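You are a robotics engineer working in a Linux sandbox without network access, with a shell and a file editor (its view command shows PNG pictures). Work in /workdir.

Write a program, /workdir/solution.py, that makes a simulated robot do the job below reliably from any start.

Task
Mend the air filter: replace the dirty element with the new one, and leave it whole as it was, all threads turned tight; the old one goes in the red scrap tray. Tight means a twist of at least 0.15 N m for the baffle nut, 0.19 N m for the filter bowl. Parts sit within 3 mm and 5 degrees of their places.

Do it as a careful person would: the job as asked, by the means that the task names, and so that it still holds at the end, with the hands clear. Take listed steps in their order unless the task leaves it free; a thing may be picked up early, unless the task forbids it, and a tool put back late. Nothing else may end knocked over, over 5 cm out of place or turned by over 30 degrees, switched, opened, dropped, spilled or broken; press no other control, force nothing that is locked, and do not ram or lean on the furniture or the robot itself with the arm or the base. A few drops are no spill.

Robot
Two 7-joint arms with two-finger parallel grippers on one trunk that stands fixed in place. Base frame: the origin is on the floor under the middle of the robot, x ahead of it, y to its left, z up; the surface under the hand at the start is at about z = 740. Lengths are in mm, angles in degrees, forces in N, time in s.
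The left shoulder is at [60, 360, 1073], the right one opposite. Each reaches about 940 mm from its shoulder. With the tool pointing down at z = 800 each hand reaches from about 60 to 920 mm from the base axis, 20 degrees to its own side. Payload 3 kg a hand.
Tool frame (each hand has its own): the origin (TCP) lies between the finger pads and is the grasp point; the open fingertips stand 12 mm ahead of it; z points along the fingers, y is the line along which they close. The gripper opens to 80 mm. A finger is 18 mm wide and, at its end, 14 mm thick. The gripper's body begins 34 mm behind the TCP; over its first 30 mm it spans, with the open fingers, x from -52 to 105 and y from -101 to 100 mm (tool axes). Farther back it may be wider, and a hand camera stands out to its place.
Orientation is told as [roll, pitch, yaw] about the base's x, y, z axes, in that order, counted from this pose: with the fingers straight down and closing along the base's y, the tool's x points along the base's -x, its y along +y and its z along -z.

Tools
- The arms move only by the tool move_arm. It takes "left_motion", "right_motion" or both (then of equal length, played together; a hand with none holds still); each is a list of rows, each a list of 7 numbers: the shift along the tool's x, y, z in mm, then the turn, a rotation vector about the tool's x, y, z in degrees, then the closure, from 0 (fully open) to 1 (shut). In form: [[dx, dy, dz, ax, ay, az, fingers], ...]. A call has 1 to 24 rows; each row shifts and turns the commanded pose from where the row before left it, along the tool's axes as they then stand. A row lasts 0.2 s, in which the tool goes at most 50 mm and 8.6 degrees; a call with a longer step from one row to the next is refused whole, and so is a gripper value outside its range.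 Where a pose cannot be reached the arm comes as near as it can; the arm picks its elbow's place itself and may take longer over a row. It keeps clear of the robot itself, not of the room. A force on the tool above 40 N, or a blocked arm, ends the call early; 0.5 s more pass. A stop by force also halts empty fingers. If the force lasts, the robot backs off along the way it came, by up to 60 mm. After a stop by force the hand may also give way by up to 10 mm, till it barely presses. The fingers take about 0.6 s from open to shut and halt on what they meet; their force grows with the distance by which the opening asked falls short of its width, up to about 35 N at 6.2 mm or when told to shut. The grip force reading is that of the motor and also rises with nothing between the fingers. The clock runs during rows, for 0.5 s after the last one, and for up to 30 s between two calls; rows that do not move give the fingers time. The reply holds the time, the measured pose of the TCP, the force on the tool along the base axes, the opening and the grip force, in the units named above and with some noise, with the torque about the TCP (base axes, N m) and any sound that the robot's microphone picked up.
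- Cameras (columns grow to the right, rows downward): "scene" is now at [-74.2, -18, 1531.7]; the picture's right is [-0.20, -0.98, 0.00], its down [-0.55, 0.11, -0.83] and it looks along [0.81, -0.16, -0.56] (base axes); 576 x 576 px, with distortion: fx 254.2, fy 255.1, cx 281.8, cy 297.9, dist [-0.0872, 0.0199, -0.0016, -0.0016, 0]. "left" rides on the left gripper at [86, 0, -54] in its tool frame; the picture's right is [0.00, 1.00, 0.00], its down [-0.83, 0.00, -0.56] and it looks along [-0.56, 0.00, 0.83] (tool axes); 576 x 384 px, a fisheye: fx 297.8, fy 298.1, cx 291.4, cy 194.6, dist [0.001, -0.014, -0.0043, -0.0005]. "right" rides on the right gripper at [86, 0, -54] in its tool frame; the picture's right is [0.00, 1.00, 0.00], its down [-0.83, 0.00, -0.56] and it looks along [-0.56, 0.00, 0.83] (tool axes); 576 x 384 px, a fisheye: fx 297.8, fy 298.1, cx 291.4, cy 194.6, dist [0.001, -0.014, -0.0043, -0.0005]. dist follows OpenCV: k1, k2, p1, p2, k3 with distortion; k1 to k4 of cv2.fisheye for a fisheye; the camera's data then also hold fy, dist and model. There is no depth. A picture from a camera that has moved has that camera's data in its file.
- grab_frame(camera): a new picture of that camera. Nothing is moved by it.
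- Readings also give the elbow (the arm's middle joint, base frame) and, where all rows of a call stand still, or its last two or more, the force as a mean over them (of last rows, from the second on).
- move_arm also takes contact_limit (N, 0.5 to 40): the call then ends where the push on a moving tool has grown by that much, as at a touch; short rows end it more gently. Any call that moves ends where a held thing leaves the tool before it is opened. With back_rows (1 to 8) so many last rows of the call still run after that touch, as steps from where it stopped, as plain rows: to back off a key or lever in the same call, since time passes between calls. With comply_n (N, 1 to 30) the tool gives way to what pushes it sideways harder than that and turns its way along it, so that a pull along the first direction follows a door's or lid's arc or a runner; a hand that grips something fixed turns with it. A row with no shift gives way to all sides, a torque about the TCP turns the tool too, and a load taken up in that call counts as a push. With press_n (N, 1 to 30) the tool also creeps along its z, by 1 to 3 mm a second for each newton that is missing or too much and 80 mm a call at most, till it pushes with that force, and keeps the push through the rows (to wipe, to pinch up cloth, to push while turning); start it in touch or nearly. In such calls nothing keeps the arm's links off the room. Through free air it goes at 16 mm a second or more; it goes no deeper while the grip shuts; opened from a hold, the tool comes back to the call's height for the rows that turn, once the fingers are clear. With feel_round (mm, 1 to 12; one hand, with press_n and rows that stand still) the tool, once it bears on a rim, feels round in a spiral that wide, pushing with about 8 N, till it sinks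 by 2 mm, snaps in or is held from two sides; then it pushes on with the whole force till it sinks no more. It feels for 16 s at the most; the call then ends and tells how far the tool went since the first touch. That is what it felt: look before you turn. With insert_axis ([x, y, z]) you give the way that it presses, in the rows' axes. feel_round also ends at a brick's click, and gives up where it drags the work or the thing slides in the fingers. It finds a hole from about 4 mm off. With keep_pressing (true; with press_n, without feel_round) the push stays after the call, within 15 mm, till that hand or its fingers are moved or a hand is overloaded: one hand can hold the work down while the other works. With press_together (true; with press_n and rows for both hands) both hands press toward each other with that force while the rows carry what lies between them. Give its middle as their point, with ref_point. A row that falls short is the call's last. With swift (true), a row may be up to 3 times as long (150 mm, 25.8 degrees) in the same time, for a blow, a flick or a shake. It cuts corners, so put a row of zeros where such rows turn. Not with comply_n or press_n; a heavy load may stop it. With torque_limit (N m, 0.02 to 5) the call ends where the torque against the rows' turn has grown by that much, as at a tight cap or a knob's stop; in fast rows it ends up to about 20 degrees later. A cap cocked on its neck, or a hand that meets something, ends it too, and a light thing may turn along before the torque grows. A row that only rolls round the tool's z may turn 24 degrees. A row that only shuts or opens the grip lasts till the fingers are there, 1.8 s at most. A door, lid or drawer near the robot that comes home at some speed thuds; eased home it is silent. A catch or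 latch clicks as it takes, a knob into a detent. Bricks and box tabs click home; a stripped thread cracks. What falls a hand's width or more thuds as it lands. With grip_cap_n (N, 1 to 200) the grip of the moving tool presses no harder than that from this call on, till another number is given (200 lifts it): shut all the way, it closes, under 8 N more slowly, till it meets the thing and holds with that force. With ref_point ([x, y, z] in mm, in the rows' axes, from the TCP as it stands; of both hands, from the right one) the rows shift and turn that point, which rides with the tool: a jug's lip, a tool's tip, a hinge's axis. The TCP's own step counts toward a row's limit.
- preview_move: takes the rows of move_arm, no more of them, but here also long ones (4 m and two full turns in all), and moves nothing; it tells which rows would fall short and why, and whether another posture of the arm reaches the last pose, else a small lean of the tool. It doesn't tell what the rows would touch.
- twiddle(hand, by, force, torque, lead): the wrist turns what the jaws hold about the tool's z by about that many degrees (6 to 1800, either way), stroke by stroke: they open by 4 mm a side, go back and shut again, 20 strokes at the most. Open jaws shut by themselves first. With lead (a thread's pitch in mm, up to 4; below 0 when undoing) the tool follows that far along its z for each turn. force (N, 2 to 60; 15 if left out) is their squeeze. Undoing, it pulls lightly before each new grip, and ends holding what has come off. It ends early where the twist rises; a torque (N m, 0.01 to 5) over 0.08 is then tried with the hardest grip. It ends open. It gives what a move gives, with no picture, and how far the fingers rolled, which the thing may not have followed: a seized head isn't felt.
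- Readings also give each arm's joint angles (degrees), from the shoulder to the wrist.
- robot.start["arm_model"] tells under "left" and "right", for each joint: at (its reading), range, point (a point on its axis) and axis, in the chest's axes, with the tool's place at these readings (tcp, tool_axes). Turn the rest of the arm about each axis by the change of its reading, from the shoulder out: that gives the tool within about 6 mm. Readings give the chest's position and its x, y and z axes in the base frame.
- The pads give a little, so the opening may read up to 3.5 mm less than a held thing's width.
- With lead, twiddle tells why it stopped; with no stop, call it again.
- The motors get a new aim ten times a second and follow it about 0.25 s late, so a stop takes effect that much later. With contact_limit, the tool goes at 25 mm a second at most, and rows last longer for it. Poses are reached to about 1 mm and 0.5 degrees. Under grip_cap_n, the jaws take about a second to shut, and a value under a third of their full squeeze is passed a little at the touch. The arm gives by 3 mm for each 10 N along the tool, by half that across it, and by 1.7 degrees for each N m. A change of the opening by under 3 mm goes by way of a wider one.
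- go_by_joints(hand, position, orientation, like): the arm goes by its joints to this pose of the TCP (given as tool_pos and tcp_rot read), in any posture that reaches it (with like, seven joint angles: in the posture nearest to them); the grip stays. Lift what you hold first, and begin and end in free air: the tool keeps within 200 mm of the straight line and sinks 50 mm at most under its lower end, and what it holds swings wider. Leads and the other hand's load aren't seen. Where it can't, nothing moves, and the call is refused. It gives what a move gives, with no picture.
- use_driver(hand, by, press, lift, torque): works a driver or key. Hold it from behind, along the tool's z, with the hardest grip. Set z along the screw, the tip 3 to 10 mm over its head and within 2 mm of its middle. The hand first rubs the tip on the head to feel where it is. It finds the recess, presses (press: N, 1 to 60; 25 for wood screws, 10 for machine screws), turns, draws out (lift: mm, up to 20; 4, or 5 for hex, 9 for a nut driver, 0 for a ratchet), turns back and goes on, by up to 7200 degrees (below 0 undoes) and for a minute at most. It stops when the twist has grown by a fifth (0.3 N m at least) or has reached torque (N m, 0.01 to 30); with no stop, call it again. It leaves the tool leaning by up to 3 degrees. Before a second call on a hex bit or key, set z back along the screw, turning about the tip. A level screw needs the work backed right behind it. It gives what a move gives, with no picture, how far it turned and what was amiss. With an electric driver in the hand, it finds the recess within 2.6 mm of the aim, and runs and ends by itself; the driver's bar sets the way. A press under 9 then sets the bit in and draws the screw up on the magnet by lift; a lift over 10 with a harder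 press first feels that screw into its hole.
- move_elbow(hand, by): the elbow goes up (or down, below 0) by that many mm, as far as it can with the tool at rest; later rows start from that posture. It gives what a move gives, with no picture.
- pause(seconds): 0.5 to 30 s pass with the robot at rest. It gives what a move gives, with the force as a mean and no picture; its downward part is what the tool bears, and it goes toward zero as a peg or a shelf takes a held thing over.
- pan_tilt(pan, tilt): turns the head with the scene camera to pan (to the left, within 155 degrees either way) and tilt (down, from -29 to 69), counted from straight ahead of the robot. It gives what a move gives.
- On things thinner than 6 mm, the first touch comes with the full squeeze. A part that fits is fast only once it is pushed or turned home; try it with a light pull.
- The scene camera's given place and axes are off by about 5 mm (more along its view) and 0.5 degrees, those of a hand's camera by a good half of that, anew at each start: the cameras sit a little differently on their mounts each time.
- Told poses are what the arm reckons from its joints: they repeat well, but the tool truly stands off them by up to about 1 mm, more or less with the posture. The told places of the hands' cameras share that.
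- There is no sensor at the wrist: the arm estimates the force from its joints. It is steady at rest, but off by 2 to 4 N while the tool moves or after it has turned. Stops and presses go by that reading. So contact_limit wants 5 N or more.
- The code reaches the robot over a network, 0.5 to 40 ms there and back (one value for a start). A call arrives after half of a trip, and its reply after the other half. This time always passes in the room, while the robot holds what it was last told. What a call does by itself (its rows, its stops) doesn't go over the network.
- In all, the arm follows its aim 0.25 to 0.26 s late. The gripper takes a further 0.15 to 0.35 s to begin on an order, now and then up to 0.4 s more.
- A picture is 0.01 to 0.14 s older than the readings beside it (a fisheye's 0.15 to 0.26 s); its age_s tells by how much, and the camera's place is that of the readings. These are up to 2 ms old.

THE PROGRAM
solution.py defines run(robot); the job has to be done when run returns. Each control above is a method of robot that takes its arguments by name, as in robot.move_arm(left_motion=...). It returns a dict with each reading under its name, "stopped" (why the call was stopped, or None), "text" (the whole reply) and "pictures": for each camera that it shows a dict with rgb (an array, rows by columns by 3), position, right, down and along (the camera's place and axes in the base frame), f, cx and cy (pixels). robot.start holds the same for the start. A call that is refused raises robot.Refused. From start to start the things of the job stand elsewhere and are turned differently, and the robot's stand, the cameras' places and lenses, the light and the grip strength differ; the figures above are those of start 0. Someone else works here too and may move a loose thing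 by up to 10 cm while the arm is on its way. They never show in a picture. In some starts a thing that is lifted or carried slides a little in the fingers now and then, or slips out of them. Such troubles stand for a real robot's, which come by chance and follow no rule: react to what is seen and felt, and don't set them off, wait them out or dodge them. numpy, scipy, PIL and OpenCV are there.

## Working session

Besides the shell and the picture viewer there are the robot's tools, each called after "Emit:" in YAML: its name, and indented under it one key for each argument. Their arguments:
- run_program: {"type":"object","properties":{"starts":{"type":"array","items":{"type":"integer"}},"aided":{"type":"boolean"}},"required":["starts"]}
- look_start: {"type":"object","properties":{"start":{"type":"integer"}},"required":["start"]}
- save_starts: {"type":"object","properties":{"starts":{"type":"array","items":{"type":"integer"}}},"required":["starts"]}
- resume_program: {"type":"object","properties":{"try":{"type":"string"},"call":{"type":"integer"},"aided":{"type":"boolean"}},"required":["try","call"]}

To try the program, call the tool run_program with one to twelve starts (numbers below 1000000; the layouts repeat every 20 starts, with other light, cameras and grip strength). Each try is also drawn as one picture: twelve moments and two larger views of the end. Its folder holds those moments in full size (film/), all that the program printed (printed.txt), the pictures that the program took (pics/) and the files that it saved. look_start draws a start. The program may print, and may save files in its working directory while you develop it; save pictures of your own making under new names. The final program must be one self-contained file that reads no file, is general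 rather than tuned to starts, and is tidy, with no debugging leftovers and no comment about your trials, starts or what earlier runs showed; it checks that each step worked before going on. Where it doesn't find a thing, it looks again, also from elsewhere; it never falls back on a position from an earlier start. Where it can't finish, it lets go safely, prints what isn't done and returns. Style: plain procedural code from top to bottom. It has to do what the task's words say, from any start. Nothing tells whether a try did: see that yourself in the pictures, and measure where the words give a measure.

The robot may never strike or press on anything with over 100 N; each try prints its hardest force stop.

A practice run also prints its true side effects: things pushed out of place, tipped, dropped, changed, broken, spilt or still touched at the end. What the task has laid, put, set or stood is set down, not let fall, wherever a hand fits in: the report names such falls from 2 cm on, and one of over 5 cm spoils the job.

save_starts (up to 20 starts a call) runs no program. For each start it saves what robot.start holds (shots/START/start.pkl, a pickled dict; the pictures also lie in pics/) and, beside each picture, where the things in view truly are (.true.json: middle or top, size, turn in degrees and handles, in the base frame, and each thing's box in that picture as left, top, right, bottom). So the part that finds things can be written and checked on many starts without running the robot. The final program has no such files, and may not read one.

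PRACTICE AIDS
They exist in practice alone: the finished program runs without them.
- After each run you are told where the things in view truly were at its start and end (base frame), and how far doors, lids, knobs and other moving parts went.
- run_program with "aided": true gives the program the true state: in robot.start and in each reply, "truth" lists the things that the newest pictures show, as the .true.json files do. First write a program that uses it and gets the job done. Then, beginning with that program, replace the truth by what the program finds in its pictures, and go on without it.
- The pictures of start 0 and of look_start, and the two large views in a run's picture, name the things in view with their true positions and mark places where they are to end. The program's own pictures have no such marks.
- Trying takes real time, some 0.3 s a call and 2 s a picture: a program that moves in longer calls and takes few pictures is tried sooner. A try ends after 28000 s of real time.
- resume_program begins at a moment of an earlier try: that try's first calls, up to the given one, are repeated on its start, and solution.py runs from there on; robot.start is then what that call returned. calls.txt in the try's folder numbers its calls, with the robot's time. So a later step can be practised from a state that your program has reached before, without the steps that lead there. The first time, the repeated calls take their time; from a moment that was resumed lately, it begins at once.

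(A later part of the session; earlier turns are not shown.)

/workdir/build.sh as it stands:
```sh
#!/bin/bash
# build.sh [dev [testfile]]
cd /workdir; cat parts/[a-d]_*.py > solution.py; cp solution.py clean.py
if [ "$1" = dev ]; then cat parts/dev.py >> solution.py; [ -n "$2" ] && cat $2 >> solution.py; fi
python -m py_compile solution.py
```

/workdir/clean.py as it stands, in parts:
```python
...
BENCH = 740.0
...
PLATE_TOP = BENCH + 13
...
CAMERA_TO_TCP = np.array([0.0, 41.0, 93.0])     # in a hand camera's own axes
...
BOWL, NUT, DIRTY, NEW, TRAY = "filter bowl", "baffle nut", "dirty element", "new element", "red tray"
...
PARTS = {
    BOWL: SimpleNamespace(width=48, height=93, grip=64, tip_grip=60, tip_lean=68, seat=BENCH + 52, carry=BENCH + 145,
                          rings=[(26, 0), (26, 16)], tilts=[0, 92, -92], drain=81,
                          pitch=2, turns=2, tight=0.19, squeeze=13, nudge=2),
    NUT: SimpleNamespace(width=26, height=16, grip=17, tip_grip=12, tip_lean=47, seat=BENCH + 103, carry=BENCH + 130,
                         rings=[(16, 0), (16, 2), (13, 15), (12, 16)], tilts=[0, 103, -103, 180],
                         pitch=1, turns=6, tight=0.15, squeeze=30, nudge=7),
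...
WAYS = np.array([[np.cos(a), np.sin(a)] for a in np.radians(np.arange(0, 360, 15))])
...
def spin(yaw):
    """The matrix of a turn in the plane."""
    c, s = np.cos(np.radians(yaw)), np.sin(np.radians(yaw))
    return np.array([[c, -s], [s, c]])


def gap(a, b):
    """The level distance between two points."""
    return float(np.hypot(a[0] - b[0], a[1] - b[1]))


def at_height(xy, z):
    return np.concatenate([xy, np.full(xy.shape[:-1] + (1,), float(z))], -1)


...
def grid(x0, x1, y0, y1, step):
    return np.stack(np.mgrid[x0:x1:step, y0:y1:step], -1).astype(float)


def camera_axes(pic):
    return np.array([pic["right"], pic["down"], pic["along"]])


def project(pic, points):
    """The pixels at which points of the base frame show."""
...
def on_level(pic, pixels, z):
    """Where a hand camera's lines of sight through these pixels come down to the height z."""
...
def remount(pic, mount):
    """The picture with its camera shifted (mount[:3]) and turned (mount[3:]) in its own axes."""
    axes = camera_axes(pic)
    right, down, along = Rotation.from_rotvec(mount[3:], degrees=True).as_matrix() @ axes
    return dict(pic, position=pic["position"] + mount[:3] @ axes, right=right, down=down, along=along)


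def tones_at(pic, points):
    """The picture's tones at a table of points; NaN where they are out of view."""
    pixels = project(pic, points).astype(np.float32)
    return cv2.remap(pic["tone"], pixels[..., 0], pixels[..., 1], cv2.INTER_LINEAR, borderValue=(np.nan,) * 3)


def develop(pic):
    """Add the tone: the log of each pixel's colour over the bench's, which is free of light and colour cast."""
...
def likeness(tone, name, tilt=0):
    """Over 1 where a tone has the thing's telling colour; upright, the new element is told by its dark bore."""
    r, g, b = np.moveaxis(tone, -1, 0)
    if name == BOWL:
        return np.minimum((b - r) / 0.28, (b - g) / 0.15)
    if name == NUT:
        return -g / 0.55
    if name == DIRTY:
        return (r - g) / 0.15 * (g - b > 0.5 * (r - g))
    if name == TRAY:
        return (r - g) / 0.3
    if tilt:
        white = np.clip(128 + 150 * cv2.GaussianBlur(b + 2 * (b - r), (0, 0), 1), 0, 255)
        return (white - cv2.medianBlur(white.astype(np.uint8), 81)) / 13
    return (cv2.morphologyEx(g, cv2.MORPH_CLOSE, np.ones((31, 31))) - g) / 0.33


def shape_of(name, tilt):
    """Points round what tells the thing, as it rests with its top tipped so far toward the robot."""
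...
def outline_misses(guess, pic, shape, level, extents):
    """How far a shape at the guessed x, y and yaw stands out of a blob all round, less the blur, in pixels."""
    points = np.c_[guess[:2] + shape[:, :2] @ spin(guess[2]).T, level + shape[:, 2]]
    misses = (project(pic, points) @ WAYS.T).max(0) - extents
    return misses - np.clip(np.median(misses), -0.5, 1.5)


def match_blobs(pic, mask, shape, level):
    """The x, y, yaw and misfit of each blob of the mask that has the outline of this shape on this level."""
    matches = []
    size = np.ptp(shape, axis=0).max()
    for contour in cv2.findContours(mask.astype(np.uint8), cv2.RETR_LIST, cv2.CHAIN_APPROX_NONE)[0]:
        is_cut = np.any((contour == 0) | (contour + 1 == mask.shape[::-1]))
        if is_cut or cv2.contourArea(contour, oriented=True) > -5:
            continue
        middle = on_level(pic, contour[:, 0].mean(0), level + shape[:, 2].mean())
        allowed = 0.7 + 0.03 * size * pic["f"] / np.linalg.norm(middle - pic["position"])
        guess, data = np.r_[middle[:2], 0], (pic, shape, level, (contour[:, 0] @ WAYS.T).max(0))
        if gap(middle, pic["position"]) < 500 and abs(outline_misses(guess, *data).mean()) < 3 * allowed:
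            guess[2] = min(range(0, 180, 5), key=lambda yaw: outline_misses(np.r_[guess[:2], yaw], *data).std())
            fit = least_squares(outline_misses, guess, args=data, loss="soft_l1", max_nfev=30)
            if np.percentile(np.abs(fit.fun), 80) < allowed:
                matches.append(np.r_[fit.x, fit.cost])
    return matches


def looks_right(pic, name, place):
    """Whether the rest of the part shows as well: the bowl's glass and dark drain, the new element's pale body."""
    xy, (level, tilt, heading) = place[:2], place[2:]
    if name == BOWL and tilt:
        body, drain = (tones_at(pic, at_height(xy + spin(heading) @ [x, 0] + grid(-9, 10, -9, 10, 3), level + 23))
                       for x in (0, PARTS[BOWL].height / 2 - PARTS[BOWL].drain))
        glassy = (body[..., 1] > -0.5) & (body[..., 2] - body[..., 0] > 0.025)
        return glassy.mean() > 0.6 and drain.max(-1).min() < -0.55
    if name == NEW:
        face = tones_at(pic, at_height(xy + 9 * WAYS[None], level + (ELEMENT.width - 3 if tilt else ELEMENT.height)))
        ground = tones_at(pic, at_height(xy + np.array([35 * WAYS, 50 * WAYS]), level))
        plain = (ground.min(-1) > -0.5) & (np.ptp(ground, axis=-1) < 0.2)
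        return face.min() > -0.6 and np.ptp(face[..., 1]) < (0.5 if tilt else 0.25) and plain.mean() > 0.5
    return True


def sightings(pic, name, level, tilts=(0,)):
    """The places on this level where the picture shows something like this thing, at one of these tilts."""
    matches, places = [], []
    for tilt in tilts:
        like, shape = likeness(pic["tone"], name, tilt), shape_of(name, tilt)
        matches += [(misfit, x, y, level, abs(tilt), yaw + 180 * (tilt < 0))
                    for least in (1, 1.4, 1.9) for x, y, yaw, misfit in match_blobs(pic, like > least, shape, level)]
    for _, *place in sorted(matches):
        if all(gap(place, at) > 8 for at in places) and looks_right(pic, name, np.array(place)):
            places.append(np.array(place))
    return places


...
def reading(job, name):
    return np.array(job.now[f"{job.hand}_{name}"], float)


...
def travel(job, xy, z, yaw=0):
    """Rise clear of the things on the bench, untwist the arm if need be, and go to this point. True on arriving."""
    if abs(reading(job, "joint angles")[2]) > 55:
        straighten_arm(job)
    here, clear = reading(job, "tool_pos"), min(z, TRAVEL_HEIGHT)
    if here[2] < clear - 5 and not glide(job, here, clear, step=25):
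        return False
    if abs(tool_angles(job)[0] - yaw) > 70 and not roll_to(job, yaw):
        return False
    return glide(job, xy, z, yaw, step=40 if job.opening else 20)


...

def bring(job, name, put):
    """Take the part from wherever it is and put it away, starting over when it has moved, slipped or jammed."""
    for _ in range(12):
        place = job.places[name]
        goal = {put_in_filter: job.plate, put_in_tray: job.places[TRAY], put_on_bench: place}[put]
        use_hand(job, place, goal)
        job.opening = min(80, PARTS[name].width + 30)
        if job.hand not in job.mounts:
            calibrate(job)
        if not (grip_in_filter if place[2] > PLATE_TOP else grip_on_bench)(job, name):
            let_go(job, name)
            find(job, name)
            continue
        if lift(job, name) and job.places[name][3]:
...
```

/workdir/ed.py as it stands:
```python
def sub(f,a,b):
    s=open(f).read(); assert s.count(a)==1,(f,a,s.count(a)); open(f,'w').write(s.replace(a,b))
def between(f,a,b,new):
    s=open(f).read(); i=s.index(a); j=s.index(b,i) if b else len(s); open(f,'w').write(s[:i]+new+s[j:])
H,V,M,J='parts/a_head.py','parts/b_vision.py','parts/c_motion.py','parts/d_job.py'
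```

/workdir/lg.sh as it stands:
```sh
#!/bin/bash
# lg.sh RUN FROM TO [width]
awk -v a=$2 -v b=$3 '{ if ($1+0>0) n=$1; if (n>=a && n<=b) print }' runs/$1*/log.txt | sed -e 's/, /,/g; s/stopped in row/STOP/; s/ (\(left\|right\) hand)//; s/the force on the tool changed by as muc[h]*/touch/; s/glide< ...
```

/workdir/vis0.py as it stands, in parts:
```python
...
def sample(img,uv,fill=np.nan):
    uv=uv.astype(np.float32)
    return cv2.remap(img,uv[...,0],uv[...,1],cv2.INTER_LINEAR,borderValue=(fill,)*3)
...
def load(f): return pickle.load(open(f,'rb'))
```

```bash
cd /workdir; cat > j3.py <<'E'
import sys,glob,re,numpy as np
for d in sorted(glob.glob(f'runs/{sys.argv[1]}*')):
    out=[];last=None
    for l in open(d+'/log.txt'):
        m=re.match(r'(\d+) [\d.]+ (\w) (\S+) (\[.*?\]) (\[.*?\]).* j3 (-?\d+)',l)
        if not m: continue
        n,h,w,p,r,j=m.groups(); r=eval(r); j=int(j)
        if 'straighten_arm' == w.split('<')[0]: out.append(f'S{n}')
        if abs(r[2])<3 and 'travel' in w and (last is None or last[0]!=h or abs(last[1]-j)>9): out.append(f'{n}{h}{j}'); last=(h,j)
    print(d[5:],' '.join(out))
E
python j3.py 049; ./lg.sh 049_start31 440 472 150 | grep -v ' pic '
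```

```text
049_start21 1r-14 2l9 8l-10 9r8 70r-19 71l11 77l21 89l0 115l11 259l-17
049_start22 1r-12 2l8 8l-11 9r10 64r21 203r11 206r-7 207l18 235l6 278l16 399l1 402l19 414l-3 420l-15 421r8 427r18 433r-11 434l8 440l-15 441r14 444r3 447r30 476r18 496r28 499r18 505r37 511r-11 512l-1 518l-13 519r5 525r15 531r-13 532l9 535l-1 538l-14 539r11 542r1 545r26 560r11 563r34 569r-11 570l0 576l-13 577r3 583r14 589r-14 590l10 593l0 596l-13 597r10 600r0 604r-14
049_start23 1r-16 2l3 8l18 87l-14 88r30 S101 252r1 273r16 274r2 280r25 297r5 312r-18 313l3 362l15 383l-5 412l-19 S413 413l25 441l4 469l-27 S499 499l25 507l-8
049_start26 1r-16 2l13 64l24 140l7 172l161 S173 173l11 174l-17 175r28 S189 192r7 198r-4 231r6 S246 289r-5 310r5 316r-29 317l30 S330 333l7 438l-5 451l14 468l-25 503l-40 S504 504l22 538l-7 573l-32 S574 574l15 608l-15 616l-46
049_start28 1r-14 2l3 8l-13 9r2 152r-21 153l10 159l-11 160r1 178r-13 S243 252r4 270r-6 285r-19 286l12 378l-6 384l-27 385r20 S399 402r1 426r-23 S441 444r1 S483 598r-24 599l-5 605l-25 606r-2 612r10 629r-30 630l-3 636l-24 637r-8 643r4 660r-35 661l-2 667l-23 668r-15 685r-3 691r-41 692l-1 698l-22 699r-26 705r-16 722r-46 723l0 729l-21 730r-34 747r-21 753r-51 754l0 760l-20 761r-51 778r-40 784r-57 785l1 791l-19 792r-57 S794 794r-13 795r10 801r21 818r-18 819l2 825l-18 826r5 832r17 849r-24 850l3 856l-16 857r-1 863r11 880r-28 881l6 887l-16 888r-7 894r5 911r-33 912l6 918l-14 919r-14 932r-38
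049_start31 1r-17 2l11 8l-9 9r2 15r-16 16l11 161l-8 162r8 174r-19 175l1 198l-12 199r4 211r-23 212l-3 235l-17 236r0 248r-27 249l-7 272l-21 273r-4 285r-31 286l-12 309l-25 310r-12 316r-2 322r-36 323l-19 346l-30 347r-18 359r-40 360l-24 383l-35 384r-22 396r-44 397l-30 420l-40 421r-32 433r-49 434l-36 458r-42 471l-43 478r-48 490l-41 499l-52 503r-47 516l-48 S538 538l-2 542l-17 543r-55 S548 548r0 558r-25 559l-7 587l-23 588r-3 600r-30 601l-14
049_start36 1r-12 2l11 8l-15 9r1 179r-9 335r-21
049_start38 1r-12 2l-5 8l-15 9r0 59r11 177r-1 209r75 210r90 S215 215r11 219r23 222r13 235r23 252r-2 286r-28 S322 322r15 356r-6 390r-37 398r-48
440 606.4 l travel<travel2 [683.5,96.3,915.2] [0.0,-0.1,6.3] F [-1.9,-0.1,-0.6] Tz 0.25 w 55.4 j7 15.1 j3 -33 ('baf',682,96,755,147,31) (753,60,-90) 
443 608.9 l fing<let_go<bring2 [683.5,96.6,915.2] [0.1,0.0,6.3] F [-2.4,0.2,-0.7] Tz 0.25 w 51.5 j7 15.1 j3 -33 ('baf',682,96,755,147,31) (753,60,-90)
444 609.6 l let_go<bring2 [683.5,96.6,915.2] [0.1,0.0,6.3] F [-2.3,0.1,-0.9] Tz 0.25 w 51.5 j7 15.1 j3 -33 ('baf',682,96,755,147,31) (753,60,-90) 
445 610.9 l travel<travel2 [664.3,50.2,1029.4] [0.1,0.0,0.2] F [-3.6,1.2,-1.3] Tz 0.28 w 51.5 j7 17.4 j3 -33 ('baf',682,96,755,147,31) (753,60,-90) 
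448 613.1 l travel<travel2 [663.4,139.1,1029.9] [-0.3,0.0,0.0] F [-0.7,0.3,-2.9] Tz 0.23 w 51.5 j7 10.3 j3 -37 ('baf',682,96,755,147,31) (753,60,-90) 
451 617.1 l travel<travel2 [644.2,212.9,1029.5] [-0.1,0.0,0.1] F [-2.1,1.8,0.1] Tz 0.19 w 51.5 j7 6.7 j3 -40 ('baf',682,96,755,147,31) (753,60,-90) 
454 620.0 l travel<travel2 [642.8,306.2,1030.7] [0.2,0.0,-0.4] F [-2.3,0.0,-3.3] Tz 0.26 w 51.5 j7 -2.1 j3 -45 ('baf',682,96,755,147,31) (753,60,-90) 
457 624.7 l travel<travel2 [399.5,489.2,1029.2] [-0.3,0.0,-0.1] F [0.1,-0.7,-3.6] Tz 0.34 w 51.5 j7 4.3 j3 -44 ('baf',682,96,755,147,31)  
458 628.4 r travel<travel2 [641.9,-96.4,1031.2] [0.0,-0.3,0.3] F [-2.5,2.3,-1.5] Tz -0.03 w 79.9 j7 13.6 j3 -42 ('baf',682,96,755,147,31) (753,60,-90)
461 631.2 r travel<travel2 [643.3,-183.2,1029.0] [-0.1,0.3,-0.1] F [-2.3,0.8,-1.6] Tz 0.08 w 79.9 j7 7.8 j3 -44 ('baf',682,96,755,147,31) (753,60,-90)
464 637.5 r travel<travel2 [523.8,103.8,1030.0] [-0.2,-0.3,-0.3] F [-2.1,0.7,0.9] Tz 0.08 w 79.9 j7 35.9 j3 -35 ('baf',682,96,755,147,31) (753,60,-90)
467 639.6 r travel<travel2 [522.6,15.8,1029.7] [0.4,0.1,0.5] F [-1.6,0.6,-0.6] Tz -0.11 w 79.9 j7 31.9 j3 -38 ('baf',682,96,755,147,31) (753,60,-90) 
470 644.8 r travel<travel2 [418.0,-410.4,1030.1] [0.2,-0.1,0.0] F [-1.4,1.4,-1.2] Tz -0.02 w 79.9 j7 21.1 j3 -48 ('baf',682,96,755,147,31)  ['the righ
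471 647.5 l travel<travel2 [774.0,345.2,1030.1] [-0.2,0.1,0.0] F [-1.5,2.4,-0.6] Tz 0.36 w 79.6 j7 -12.7 j3 -43 ('baf',682,96,755,147,31) (753,60,-90)
```

```bash
cd /workdir; cat > t17.py <<'E'
import pickle,glob,sys,numpy as np,cv2
from clean import *
np.set_printoptions(suppress=True,precision=1)
ims=[]
for n in (620,625,628,648):
    d=pickle.load(open(glob.glob(f'runs/049_start28/snap_{n}_*')[0],'rb'))
    pic=d['pic']; pic=dict(pic,position=d['tcp']-CAMERA_TO_TCP@camera_axes(pic)); pic=remount(develop(pic),d['mount'] if d['mount'] is not None else np.zeros(6))
    print(n,sightings(pic,BOWL,BENCH,PARTS[BOWL].tilts))
    for t in (92,-92):
      for least in (1,1.4,1.9): print('  ',t,least,match_blobs(pic,likeness(pic['tone'],BOWL)>least,shape_of(BOWL,t),BENCH))
    c=project(pic,np.array([440,6,765.])).astype(int)
    im=np.pad(pic['rgb'],((100,100),(100,100),(0,0)))[c[1]:c[1]+200,c[0]:c[0]+200]
    m=np.pad(np.clip(likeness(pic['tone'],BOWL)*128,0,255).astype(np.uint8),100)[c[1]:c[1]+200,c[0]:c[0]+200]
    ims.append(np.vstack([im,np.dstack([m,m,(m>128)*np.uint8(255)])]))
cv2.imwrite('/tmp/a.png',cv2.resize(np.hstack(ims)[...,::-1],None,fx=1.5,fy=1.5))
E
python t17.py
```

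```text
620 []
   92 1 [array([364.3,  13.7,  -6. ,   7.3])]
   92 1.4 [array([364.5,  14.1,  -6.4,   8.3])]
   92 1.9 [array([364.6,  13.5,  -5.5,  10.1])]
   -92 1 [array([364.3,  13.7, 174. ,   7.3])]
   -92 1.4 [array([364.5,  14.1, 173.6,   8.3])]
   -92 1.9 [array([364.5,  14. , 173.8,   9.9])]
625 []
   92 1 [array([365.1,  13.4,  -6.1,   7.4])]
   92 1.4 [array([365.4,  13.4,  -5.8,   8.6])]
   92 1.9 [array([365.2,  13.3,  -5.5,   8.5])]
   -92 1 [array([365.1,  13.8, 173.5,   7.5])]
   -92 1.4 [array([364.7,  12.9, 174.7,   8.7])]
   -92 1.9 [array([365.3,  13.5, 173.8,   8.7])]
628 []
   92 1 [array([365.1,  14.4,  -6.6,   6.7])]
   92 1.4 [array([365.1,  14.3,  -6.5,   6.8])]
   92 1.9 [array([365.1,  13.8,  -5.3,   8. ])]
   -92 1 [array([364.9,  14. , 173.9,   6.7])]
   -92 1.4 [array([365. ,  14.2, 173.9,   6.8])]
   -92 1.9 [array([365.3,  14.3, 173.7,   7.9])]
648 [array([441.3,   6.8, 740. ,  92. , 175.3])]
   92 1 [array([441.3,   6.8, 175.3,   3.5])]
   92 1.4 [array([441.4,   7.2, 175.5,   3.5])]
   92 1.9 [array([441.2,   7.3, 175.7,   3.6])]
   -92 1 [array([441.3,   6.8,  -4.7,   3.5])]
   -92 1.4 [array([441.3,   7. ,  -4.7,   3.5])]
   -92 1.9 [array([441.2,   7.3,  -4.3,   3.6])]
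```

View /tmp/a.png

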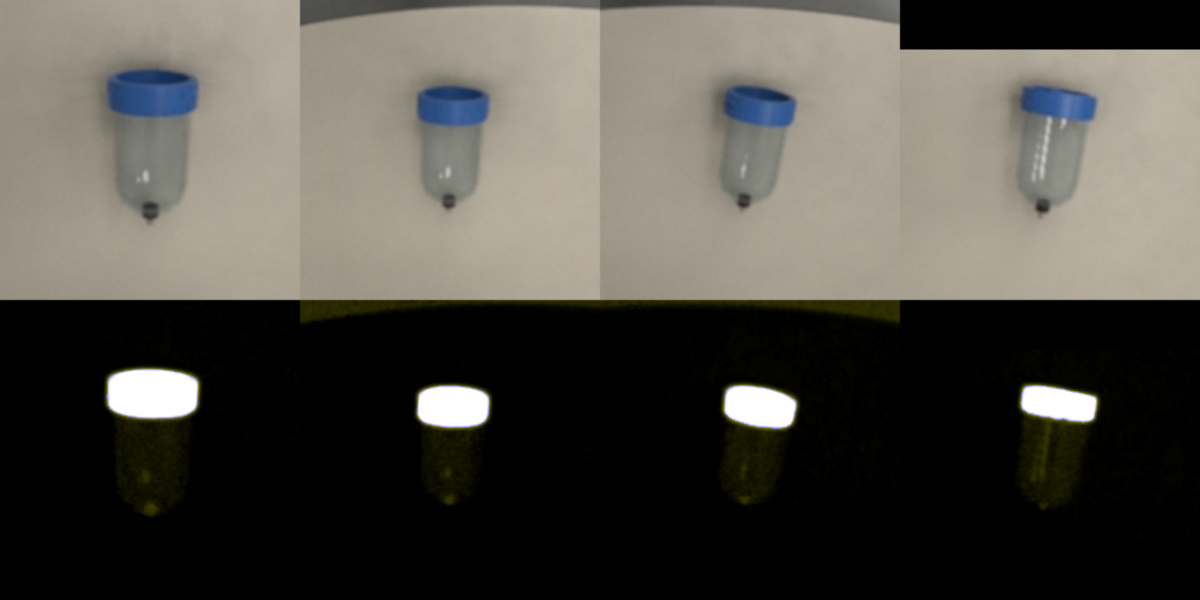

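```bash
cd /workdir; cp clean.py old_clean.py; cp -r parts parts_v5; PYTHONPATH=. python - <<'E'
from ed import *
between(V,'def match_blobs','def looks_right','''def match_blobs(pic, mask, shape, level):
    """The x, y, yaw and misfit of each way in which this shape on this level has the outline of a blob of the mask."""
    matches = []
    size, offset = np.ptp(shape, axis=0).max(), shape.mean(0) * [1, 1, 0]
    for contour in cv2.findContours(mask.astype(np.uint8), cv2.RETR_LIST, cv2.CHAIN_APPROX_NONE)[0]:
        is_cut = np.any((contour == 0) | (contour + 1 == mask.shape[::-1]))
        if is_cut or cv2.contourArea(contour, oriented=True) > -5:
            continue
        x, y, _ = middle = on_level(pic, contour[:, 0].mean(0), level + shape[:, 2].mean())
        allowed = 0.7 + 0.03 * size * pic["f"] / np.linalg.norm(middle - pic["position"])
        data = pic, shape - offset, level, (contour[:, 0] @ WAYS.T).max(0)
        if gap(middle, pic["position"]) < 500 and abs(outline_misses([x, y, 0], *data).mean()) < 3 * allowed:
            yaw = min(range(0, 180, 10), key=lambda yaw: outline_misses([x, y, yaw], *data).std())
            for flip in (0, 180):
                fit = least_squares(outline_misses, [x, y, yaw + flip], args=data, loss="soft_l1", max_nfev=30)
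                if np.percentile(np.abs(fit.fun), 80) < allowed:
                    matches.append([*fit.x[:2] - spin(fit.x[2]) @ offset[:2], fit.x[2], fit.cost])
    return matches


''')
sub(V,'''        matches += [(misfit, x, y, level, abs(tilt), yaw + 180 * (tilt < 0))
''','''        matches += [(misfit, x, y, level, tilt, yaw)
''')
sub(H,'tilts=[0, 92, -92]','tilts=[0, 92]')
sub(H,'tilts=[0, 103, -103, 180]','tilts=[0, 103, 180]')
E
./build.sh; cat > cmp.py <<'E'
# cmp.py: old against new sightings on saved snapshots
import pickle,glob,sys,random,collections,numpy as np,time
from multiprocessing import Pool
import old_clean as O, clean as N
def one(f):
    d=pickle.load(open(f,'rb'))
    if d.get('cam')=='scene' or d.get('tcp') is None: return []
    pic=d['pic']; pic=dict(pic,position=d['tcp']-N.CAMERA_TO_TCP@N.camera_axes(pic)); pic=N.remount(N.develop(pic),d['mount'] if d.get('mount') is not None else np.zeros(6))
    out=[]
    for name in (N.BOWL,N.NUT,N.DIRTY,N.NEW,N.TRAY):
        t=next((v for k,v in d['truth'].items() if k==name or name==N.TRAY and 'tray' in k),None)
        if t is None or t['centre'][2]>(790 if name==N.BOWL else 760): continue
        c=np.array(t['centre'],float); p=N.project(pic,c)
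        if not(30<p[0]<546 and 30<p[1]<300) or N.gap(c,pic['position'])>300: continue
        tilt=t.get('tilt',0) or 0; r=[]
        for M in (O,N):
            t0=time.process_time()
            s=M.sightings(pic,name,740.,M.PARTS[name].tilts if tilt>10 and name!=N.TRAY else [0])
            r.append((any(N.gap(a,c)<8 and abs(a[3]-tilt)<15 for a in s),sum(N.gap(a,c)>=8 for a in s),time.process_time()-t0, next((a[4] for a in s if N.gap(a,c)<8 and 10<a[3]<170),None)))
        out.append((name,int(round(tilt/15)*15),f,r))
    return out
if __name__=='__main__':
    fs=sorted(glob.glob('runs/04[3-9]*/snap_*')+glob.glob('runs/039*/snap_*')); random.seed(1); fs=random.sample(fs,min(len(fs),int(sys.argv[1])))
    A=collections.defaultdict(lambda:np.zeros(8))
    with Pool(4) as P:
        for o in P.imap_unordered(one,fs,8):
            for name,tilt,f,r in o:
                flip=r[0][3] is not None and r[1][3] is not None and np.cos(np.radians(r[0][3]-r[1][3]))<0.9
                A[name,tilt]+=[1,r[0][0],r[1][0],r[0][1],r[1][1],r[0][2],r[1][2],flip]
    for k in sorted(A): print(k,A[k].round(0).astype(int))
E
nproc; time python cmp.py 1500
```

```text
2
('baffle nut', 0) [165 165 165   8   8  28  42   0]
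('baffle nut', 30) [108   0   0  30  27  65  74   0]
('baffle nut', 105) [51 51 51  1  1 24 29  0]
('baffle nut', 180) [4 4 4 0 0 2 2 0]
('dirty element', 0) [12 12 12  0  0  0  1  0]
('dirty element', 90) [124 124 124   0   0   7  10  76]
('dirty element', 180) [4 0 0 0 0 0 0 0]
('filter bowl', 0) [421 419 419   3   3  19  28   0]
('filter bowl', 90) [115  77 109   9   9  14  12   0]
('filter bowl', 105) [53 23 23 14 14  9  9  0]
('new element', 0) [286 284 284 317 317 122 186   0]
('new element', 90) [48 48 48 68 69 23 34 26]
('new element', 180) [12  0  0 16 16  6  9  0]
('red tray', 0) [760 397 397 155 155  15  21   0]
real	6m46.010s
user	13m18.575s
sys	0m1.442s
```

```bash
cd /workdir; ls runs/049_start22/snap_3[5-9]* | head -12; cat > t18.py <<'E'
import pickle,glob,sys,numpy as np,cv2
from clean import *
np.set_printoptions(suppress=True,precision=1)
ims=[]
for run,n0,name,lv in ((22,354,NUT,PLATE_TOP),(31,146,NUT,BENCH),(21,61,BOWL,BENCH)):
  for f in [f for f in sorted(glob.glob(f'runs/049_start{run}/snap_*look_from*')) if int(f.split('snap_')[1][:3])>n0][:2]:
    d=pickle.load(open(f,'rb'))
    pic=d['pic']; pic=dict(pic,position=d['tcp']-CAMERA_TO_TCP@camera_axes(pic)); pic=remount(develop(pic),d['mount'] if d['mount'] is not None else np.zeros(6))
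    t=d['truth'][name]['centre']
    print(f[-30:],t,sightings(pic,name,lv,PARTS[name].tilts))
    c=project(pic,np.array(t)).astype(int)
    im=np.pad(pic['rgb'],((60,60),(60,60),(0,0)))[c[1]:c[1]+120,c[0]:c[0]+120]
    m=np.pad(likeness(pic['tone'],name),60)[c[1]:c[1]+120,c[0]:c[0]+120]
    ims.append(np.vstack([im,np.dstack([m>1.9,m>1.4,m>1])*np.uint8(255)]))
cv2.imwrite('/tmp/a.png',cv2.resize(np.hstack(ims)[...,::-1],None,fx=2,fy=2))
E
python t18.py
```

```text
runs/049_start22/snap_359_hover_over_filter_baf.pkl
runs/049_start22/snap_369_hover_over_filter_baf.pkl
runs/049_start22/snap_381_look_from_above_baf.pkl
runs/049_start22/snap_384_look_from_above_baf.pkl
runs/049_start22/snap_387_grip_on_bench_baf.pkl
runs/049_start22/snap_392_look_from_above_baf.pkl
runs/049_start22/snap_395_look_from_above_baf.pkl
runs/049_start22/snap_398_look_from_above_baf.pkl
ap_381_look_from_above_baf.pkl [554.0, 68.0, 763.0] [array([554.6,  66.1, 753. ,   0. ,  35.8])]
ap_384_look_from_above_baf.pkl [554.0, 68.0, 763.0] [array([554.1,  65.1, 753. , 103. , 191.9])]
ap_151_look_from_above_baf.pkl [682.0, 96.0, 755.0] []
ap_154_look_from_above_baf.pkl [682.0, 96.0, 755.0] []
ap_066_look_from_above_fil.pkl [560.0, 62.0, 771.0] []
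ap_069_look_from_above_fil.pkl [560.0, 62.0, 771.0] []
```

View /tmp/a.png

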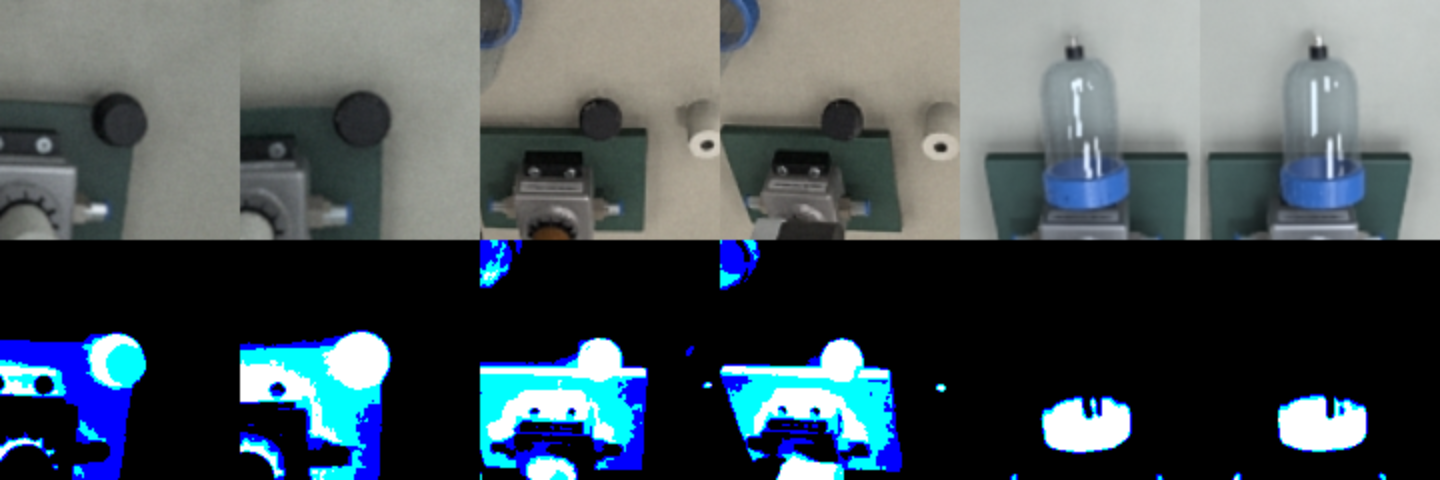

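```bash
cd /workdir; cat > t19.py <<'E'
import pickle,glob,sys,numpy as np,cv2
import clean
from clean import *
np.set_printoptions(suppress=True,precision=2)
def load(f):
    d=pickle.load(open(f,'rb'))
    pic=d['pic']; pic=dict(pic,position=d['tcp']-CAMERA_TO_TCP@camera_axes(pic)); return remount(develop(pic),d['mount'] if d['mount'] is not None else np.zeros(6)),d['truth']
if __name__=='__main__':
  for r in sorted(glob.glob('runs/039*')+glob.glob('runs/049*')):
    out=[]
    for f in sorted(glob.glob(r+'/snap_*_grip_on_bench_baf*'))[:1]+sorted(glob.glob(r+'/snap_*_grip_on_bench_baf*'))[-2:-1]:
        pic,T=load(f)
        if NUT not in T or 'filter head' not in T: continue
        n=tones_at(pic,at_height(np.array(T[NUT]['centre'][:2])+grid(-7,8,-7,8,1),T[NUT]['centre'][2])).reshape(-1,3)
        p=tones_at(pic,at_height(np.array(T['filter head']['centre'][:2])+grid(-52,-44,-60,60,1),753)).reshape(-1,3)
        for t in (n,p):
            e=t[:,1]-(t[:,0]+t[:,2])/2
            out.append(np.array([np.nanmean(t[:,1]),np.nanmean(t[:,1]-t[:,0]),np.nanmean(e),np.nanstd(e)]))
    print(r[5:],*out)
E
python t19.py 2>/dev/null
```

```text
039_start20 [-1.34  0.05 -0.04  0.01] [-0.84  0.29  0.15  0.01] [-1.34  0.05 -0.04  0.01] [-0.84  0.29  0.15  0.01]
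039_start39 [-1.34  0.04 -0.04  0.01] [-0.84  0.27  0.14  0.01] [-1.34  0.04 -0.04  0.01] [-0.84  0.27  0.14  0.01]
039_start49 [-1.48  0.05 -0.05  0.01] [-0.75  0.25  0.12  0.01] [-1.48  0.05 -0.05  0.01] [-0.75  0.25  0.12  0.01]
039_start56 [-1.42  0.05 -0.04  0.01] [-0.9   0.11  0.03  0.06] [-1.42  0.05 -0.04  0.01] [-0.9   0.11  0.03  0.06]
039_start66 [-1.35  0.05 -0.04  0.01] [-0.89  0.25  0.13  0.03] [-1.35  0.05 -0.04  0.01] [-0.89  0.25  0.13  0.03]
039_start68 [-1.55  0.05 -0.04  0.02] [-0.9   0.29  0.15  0.02] [-1.55  0.05 -0.04  0.02] [-0.9   0.29  0.15  0.02]
039_start70 [-1.3   0.04 -0.04  0.01] [-0.84  0.25  0.12  0.03] [-1.3   0.04 -0.04  0.01] [-0.84  0.25  0.12  0.03]
039_start73 [-1.4   0.04 -0.04  0.01] [-0.67  0.23  0.12  0.02] [-1.4   0.04 -0.04  0.01] [-0.67  0.23  0.12  0.02]
039_start74 [-1.36  0.04 -0.04  0.01] [-0.87  0.27  0.14  0.01] [-1.36  0.04 -0.04  0.01] [-0.87  0.27  0.14  0.01]
039_start75 [-1.32  0.06 -0.04  0.01] [-0.88  0.15  0.06  0.07] [-1.34  0.05 -0.04  0.01] [-0.84  0.28  0.14  0.04]
039_start77 [-1.44  0.05 -0.04  0.01] [-0.73  0.25  0.12  0.01] [-1.44  0.05 -0.04  0.01] [-0.73  0.25  0.12  0.01]
039_start78 [-1.46  0.05 -0.04  0.02] [-0.73  0.24  0.12  0.02] [-1.46  0.05 -0.04  0.02] [-0.73  0.24  0.12  0.02]
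049_start21
049_start22 [-1.35  0.04 -0.05  0.01] [-0.89  0.27  0.14  0.02] [-1.41  0.05 -0.04  0.01] [-1.09  0.22  0.11  0.06]
049_start23
049_start26 [-1.47  0.04 -0.04  0.02] [-0.82  0.24  0.12  0.01] [-1.56  0.03 -0.04  0.02] [nan nan nan nan]
049_start28 [-0.96  0.03 -0.03  0.  ] [-0.55  0.14  0.06  0.01] [-1.32  0.04 -0.04  0.01] [-0.9   0.2   0.09  0.07]
049_start31 [-1.52  0.04 -0.06  0.01] [-0.94  0.25  0.12  0.02] [-1.62  0.05 -0.05  0.02] [-0.91  0.26  0.13  0.01]
049_start36
049_start38 [-1.36  0.03 -0.04  0.01] [-0.68  0.24  0.12  0.01] [-1.36  0.03 -0.04  0.01] [-0.68  0.24  0.12  0.01]
```

```bash
cd /workdir; cp clean.py old_clean.py; PYTHONPATH=. python - <<'E'
from ed import *
sub(V,'        return -g / 0.55\n','        return -g / 0.55 * (2 * g - r - b < 0.04)\n')
E
./build.sh; cat > t20.py <<'E'
import glob,random,collections,sys,numpy as np
from multiprocessing import Pool
import old_clean as O, clean as N
from t19 import load
def one(f):
    pic,T=load(f); t=T.get(N.NUT)
    if not t or t['centre'][2]>770: return
    c=np.array(t['centre'],float); p=N.project(pic,c)
    if not(30<p[0]<546 and 30<p[1]<300) or N.gap(c,pic['position'])>200: return
    lv=753. if t['centre'][2]>760 else 740.; r=[]
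    for M in (O,N):
        s=[a for a in M.sightings(pic,N.NUT,lv,[0,103,180]) if N.gap(a,c)<8]
        r.append((int(s[0][3]),N.gap(s[0],c)) if s else (None,np.nan))
    return (t['tilt'],lv),r
if __name__=='__main__':
    fs=sorted(glob.glob('runs/04[3-9]*/snap_*baf*')+glob.glob('runs/039*/snap_*baf*')); random.seed(1); fs=random.sample(fs,min(len(fs),600))
    A=collections.defaultdict(list)
    with Pool(2) as P:
        for o in P.imap_unordered(one,fs,8):
            if o: A[o[0]].append(o[1])
    for k,v in sorted(A.items()):
        print(k,*[(dict(collections.Counter(x[i][0] for x in v)),round(float(np.nanmean([x[i][1] for x in v])),2)) for i in (0,1)])
E
time python t20.py 2>/dev/null
```

```text
(0, 740.0) ({0: 54}, 0.89) ({0: 54}, 0.89)
(0, 753.0) ({180: 10, 0: 6, None: 11, 103: 2}, 2.94) ({0: 25, 180: 3, 103: 1}, 0.99)
(30, 740.0) ({None: 4}, nan) ({0: 1, 180: 3}, 2.93)
(31, 740.0) ({None: 41, 180: 1}, 2.34) ({None: 13, 0: 5, 180: 23, 103: 1}, 2.64)
(103, 740.0) ({103: 51}, 0.77) ({103: 51}, 0.77)
(180, 740.0) ({180: 2}, 2.15) ({180: 2}, 2.17)
real	2m29.157s
user	4m52.497s
sys	0m0.828s
```

```bash
cd /workdir; cat > t21.py <<'E'
import glob,numpy as np
import clean as N
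from t19 import load
np.set_printoptions(suppress=True,precision=0)
fs=[f for f in sorted(glob.glob('runs/049_start21/snap_*')) if int(f.split('snap_')[1][:3])>61][:16]
for f in fs:
    pic,T=load(f)
    if N.BOWL not in T: continue
    print(f[22:45],T[N.BOWL]['centre'],pic['position'],*[N.sightings(pic,N.BOWL,lv,t) for lv,t in ((740.,[0,92]),(753.,[0,92]),(753.,[0,92,105]))])
E
python t21.py; ./lg.sh 049_start21 61 300 170 | grep -c 'feel_down<gob'
```

```text
066_look_from_above_fil [560.0, 62.0, 771.0] [ 384.  102. 1087.] [] [] []
069_look_from_above_fil [560.0, 62.0, 771.0] [ 383.   15. 1087.] [] [array([560.,  62., 753.,  92.,   3.])] [array([560.,  62., 753.,  92.,   3.])]
073_look_from_above_fil [560.0, 62.0, 771.0] [ 457.  215. 1084.] [array([565.,  57., 740.,  92.,  -2.])] [array([559.,  63., 753.,  92.,  -2.])] [array([560.,  62., 753., 105.,   1.])]
076_look_from_above_fil [560.0, 62.0, 771.0] [ 457.  305. 1084.] [] [array([561.,  68., 753.,  92.,  -8.])] [array([560.,  65., 753., 105.,  -1.])]
079_look_from_above_fil [560.0, 62.0, 771.0] [ 456. -185. 1084.] [] [array([559.,  53., 753.,  92.,  10.])] [array([560.,  56., 753., 105.,   5.])]
082_look_from_above_fil [560.0, 62.0, 771.0] [ 457.  -95. 1084.] [] [] [array([561.,  56., 753., 105.,   6.])]
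085_look_from_above_fil [560.0, 62.0, 771.0] [ 338.   15. 1083.] [] [] []
088_look_from_above_fil [560.0, 62.0, 771.0] [ 336.  105. 1084.] [] [] []
091_look_from_above_fil [560.0, 62.0, 771.0] [ 586.  345. 1084.] [array([633.,  36., 740.,  92., 158.])] [array([633.,  51., 753.,  92., 163.])] [array([633.,  51., 753.,  92., 163.]), array([560.,  62., 753., 105.,   1.])]
094_look_from_above_fil [560.0, 62.0, 771.0] [ 587.  435. 1084.] [array([561.,  61., 740.,  92., 340.]), array([634.,  34., 740.,  92., 160.])] [array([561.,  77., 753.,  92., 340.]), array([633.,  49., 753.,  92., 158.])] [array([561.,  77., 753.,  92., 340.]), array([633.,  49., 753.,  92., 158.]), array([560.,  65., 753., 105.,  -0.])]
097_look_from_above_fil [560.0, 62.0, 771.0] [ 567.   59. 1084.] [array([636.,  65., 740.,  92., 185.])] [array([635.,  65., 753.,  92., 186.])] [array([633.,  64., 753., 105., 185.])]
100_calibrate_fil.pkl [560.0, 62.0, 771.0] [567.  60. 984.] [] [] []
104_calibrate_fil.pkl [560.0, 62.0, 771.0] [654. 146. 983.] [] [] [array([558.,  61., 753., 105.,   6.])]
108_calibrate_fil.pkl [560.0, 62.0, 771.0] [739.  60. 984.] [array([546.,  71., 740.,  92.,  -5.])] [] [array([558.,  69., 753., 105.,  -3.])]
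112_grip_on_bench_fil.p [560.0, 62.0, 771.0] [ 549.   83. 1031.] [array([637.,  64., 740.,  92., 182.])] [array([635.,  65., 753.,  92., 182.])] [array([635.,  65., 753.,  92., 182.])]
117_look_from_above_fil [560.0, 62.0, 771.0] [ 523.    7. 1086.] [array([563.,  61., 740.,  92.,   8.]), array([638.,  71., 740.,  92., 188.])] [array([559.,  59., 753.,  92.,   7.]), array([635.,  69., 753.,  92., 188.])] [array([561.,  60., 753., 105.,   6.]), array([635.,  69., 753.,  92., 188.])]
0
```

```bash
cd /workdir; PYTHONPATH=. python - <<'E'
from ed import *
sub(J,'''def bring(job, name, put):
''','''def make_room(job, name):
    """Stand the bowl elsewhere if this part has come so near to it that the hand can't get at it."""
    bowl, place = job.places[BOWL], job.places[name]
    if name != BOWL and bowl[2] == BENCH and gap(bowl, place) < (140 if place[3] else 80):
        bring(job, BOWL, put_on_bench)


def bring(job, name, put):
''')
sub(J,'''    for _ in range(12):
        place = job.places[name]
''','''    for _ in range(12):
        make_room(job, name)
        place = job.places[name]
''')
sub(M,'''    if abs(reading(job, "joint angles")[2]) > 55:
''','''    if not -32 < reading(job, "joint angles")[2] < 55:
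''')
E
./build.sh dev parts/chaos.py
```

```text
(no output)
```

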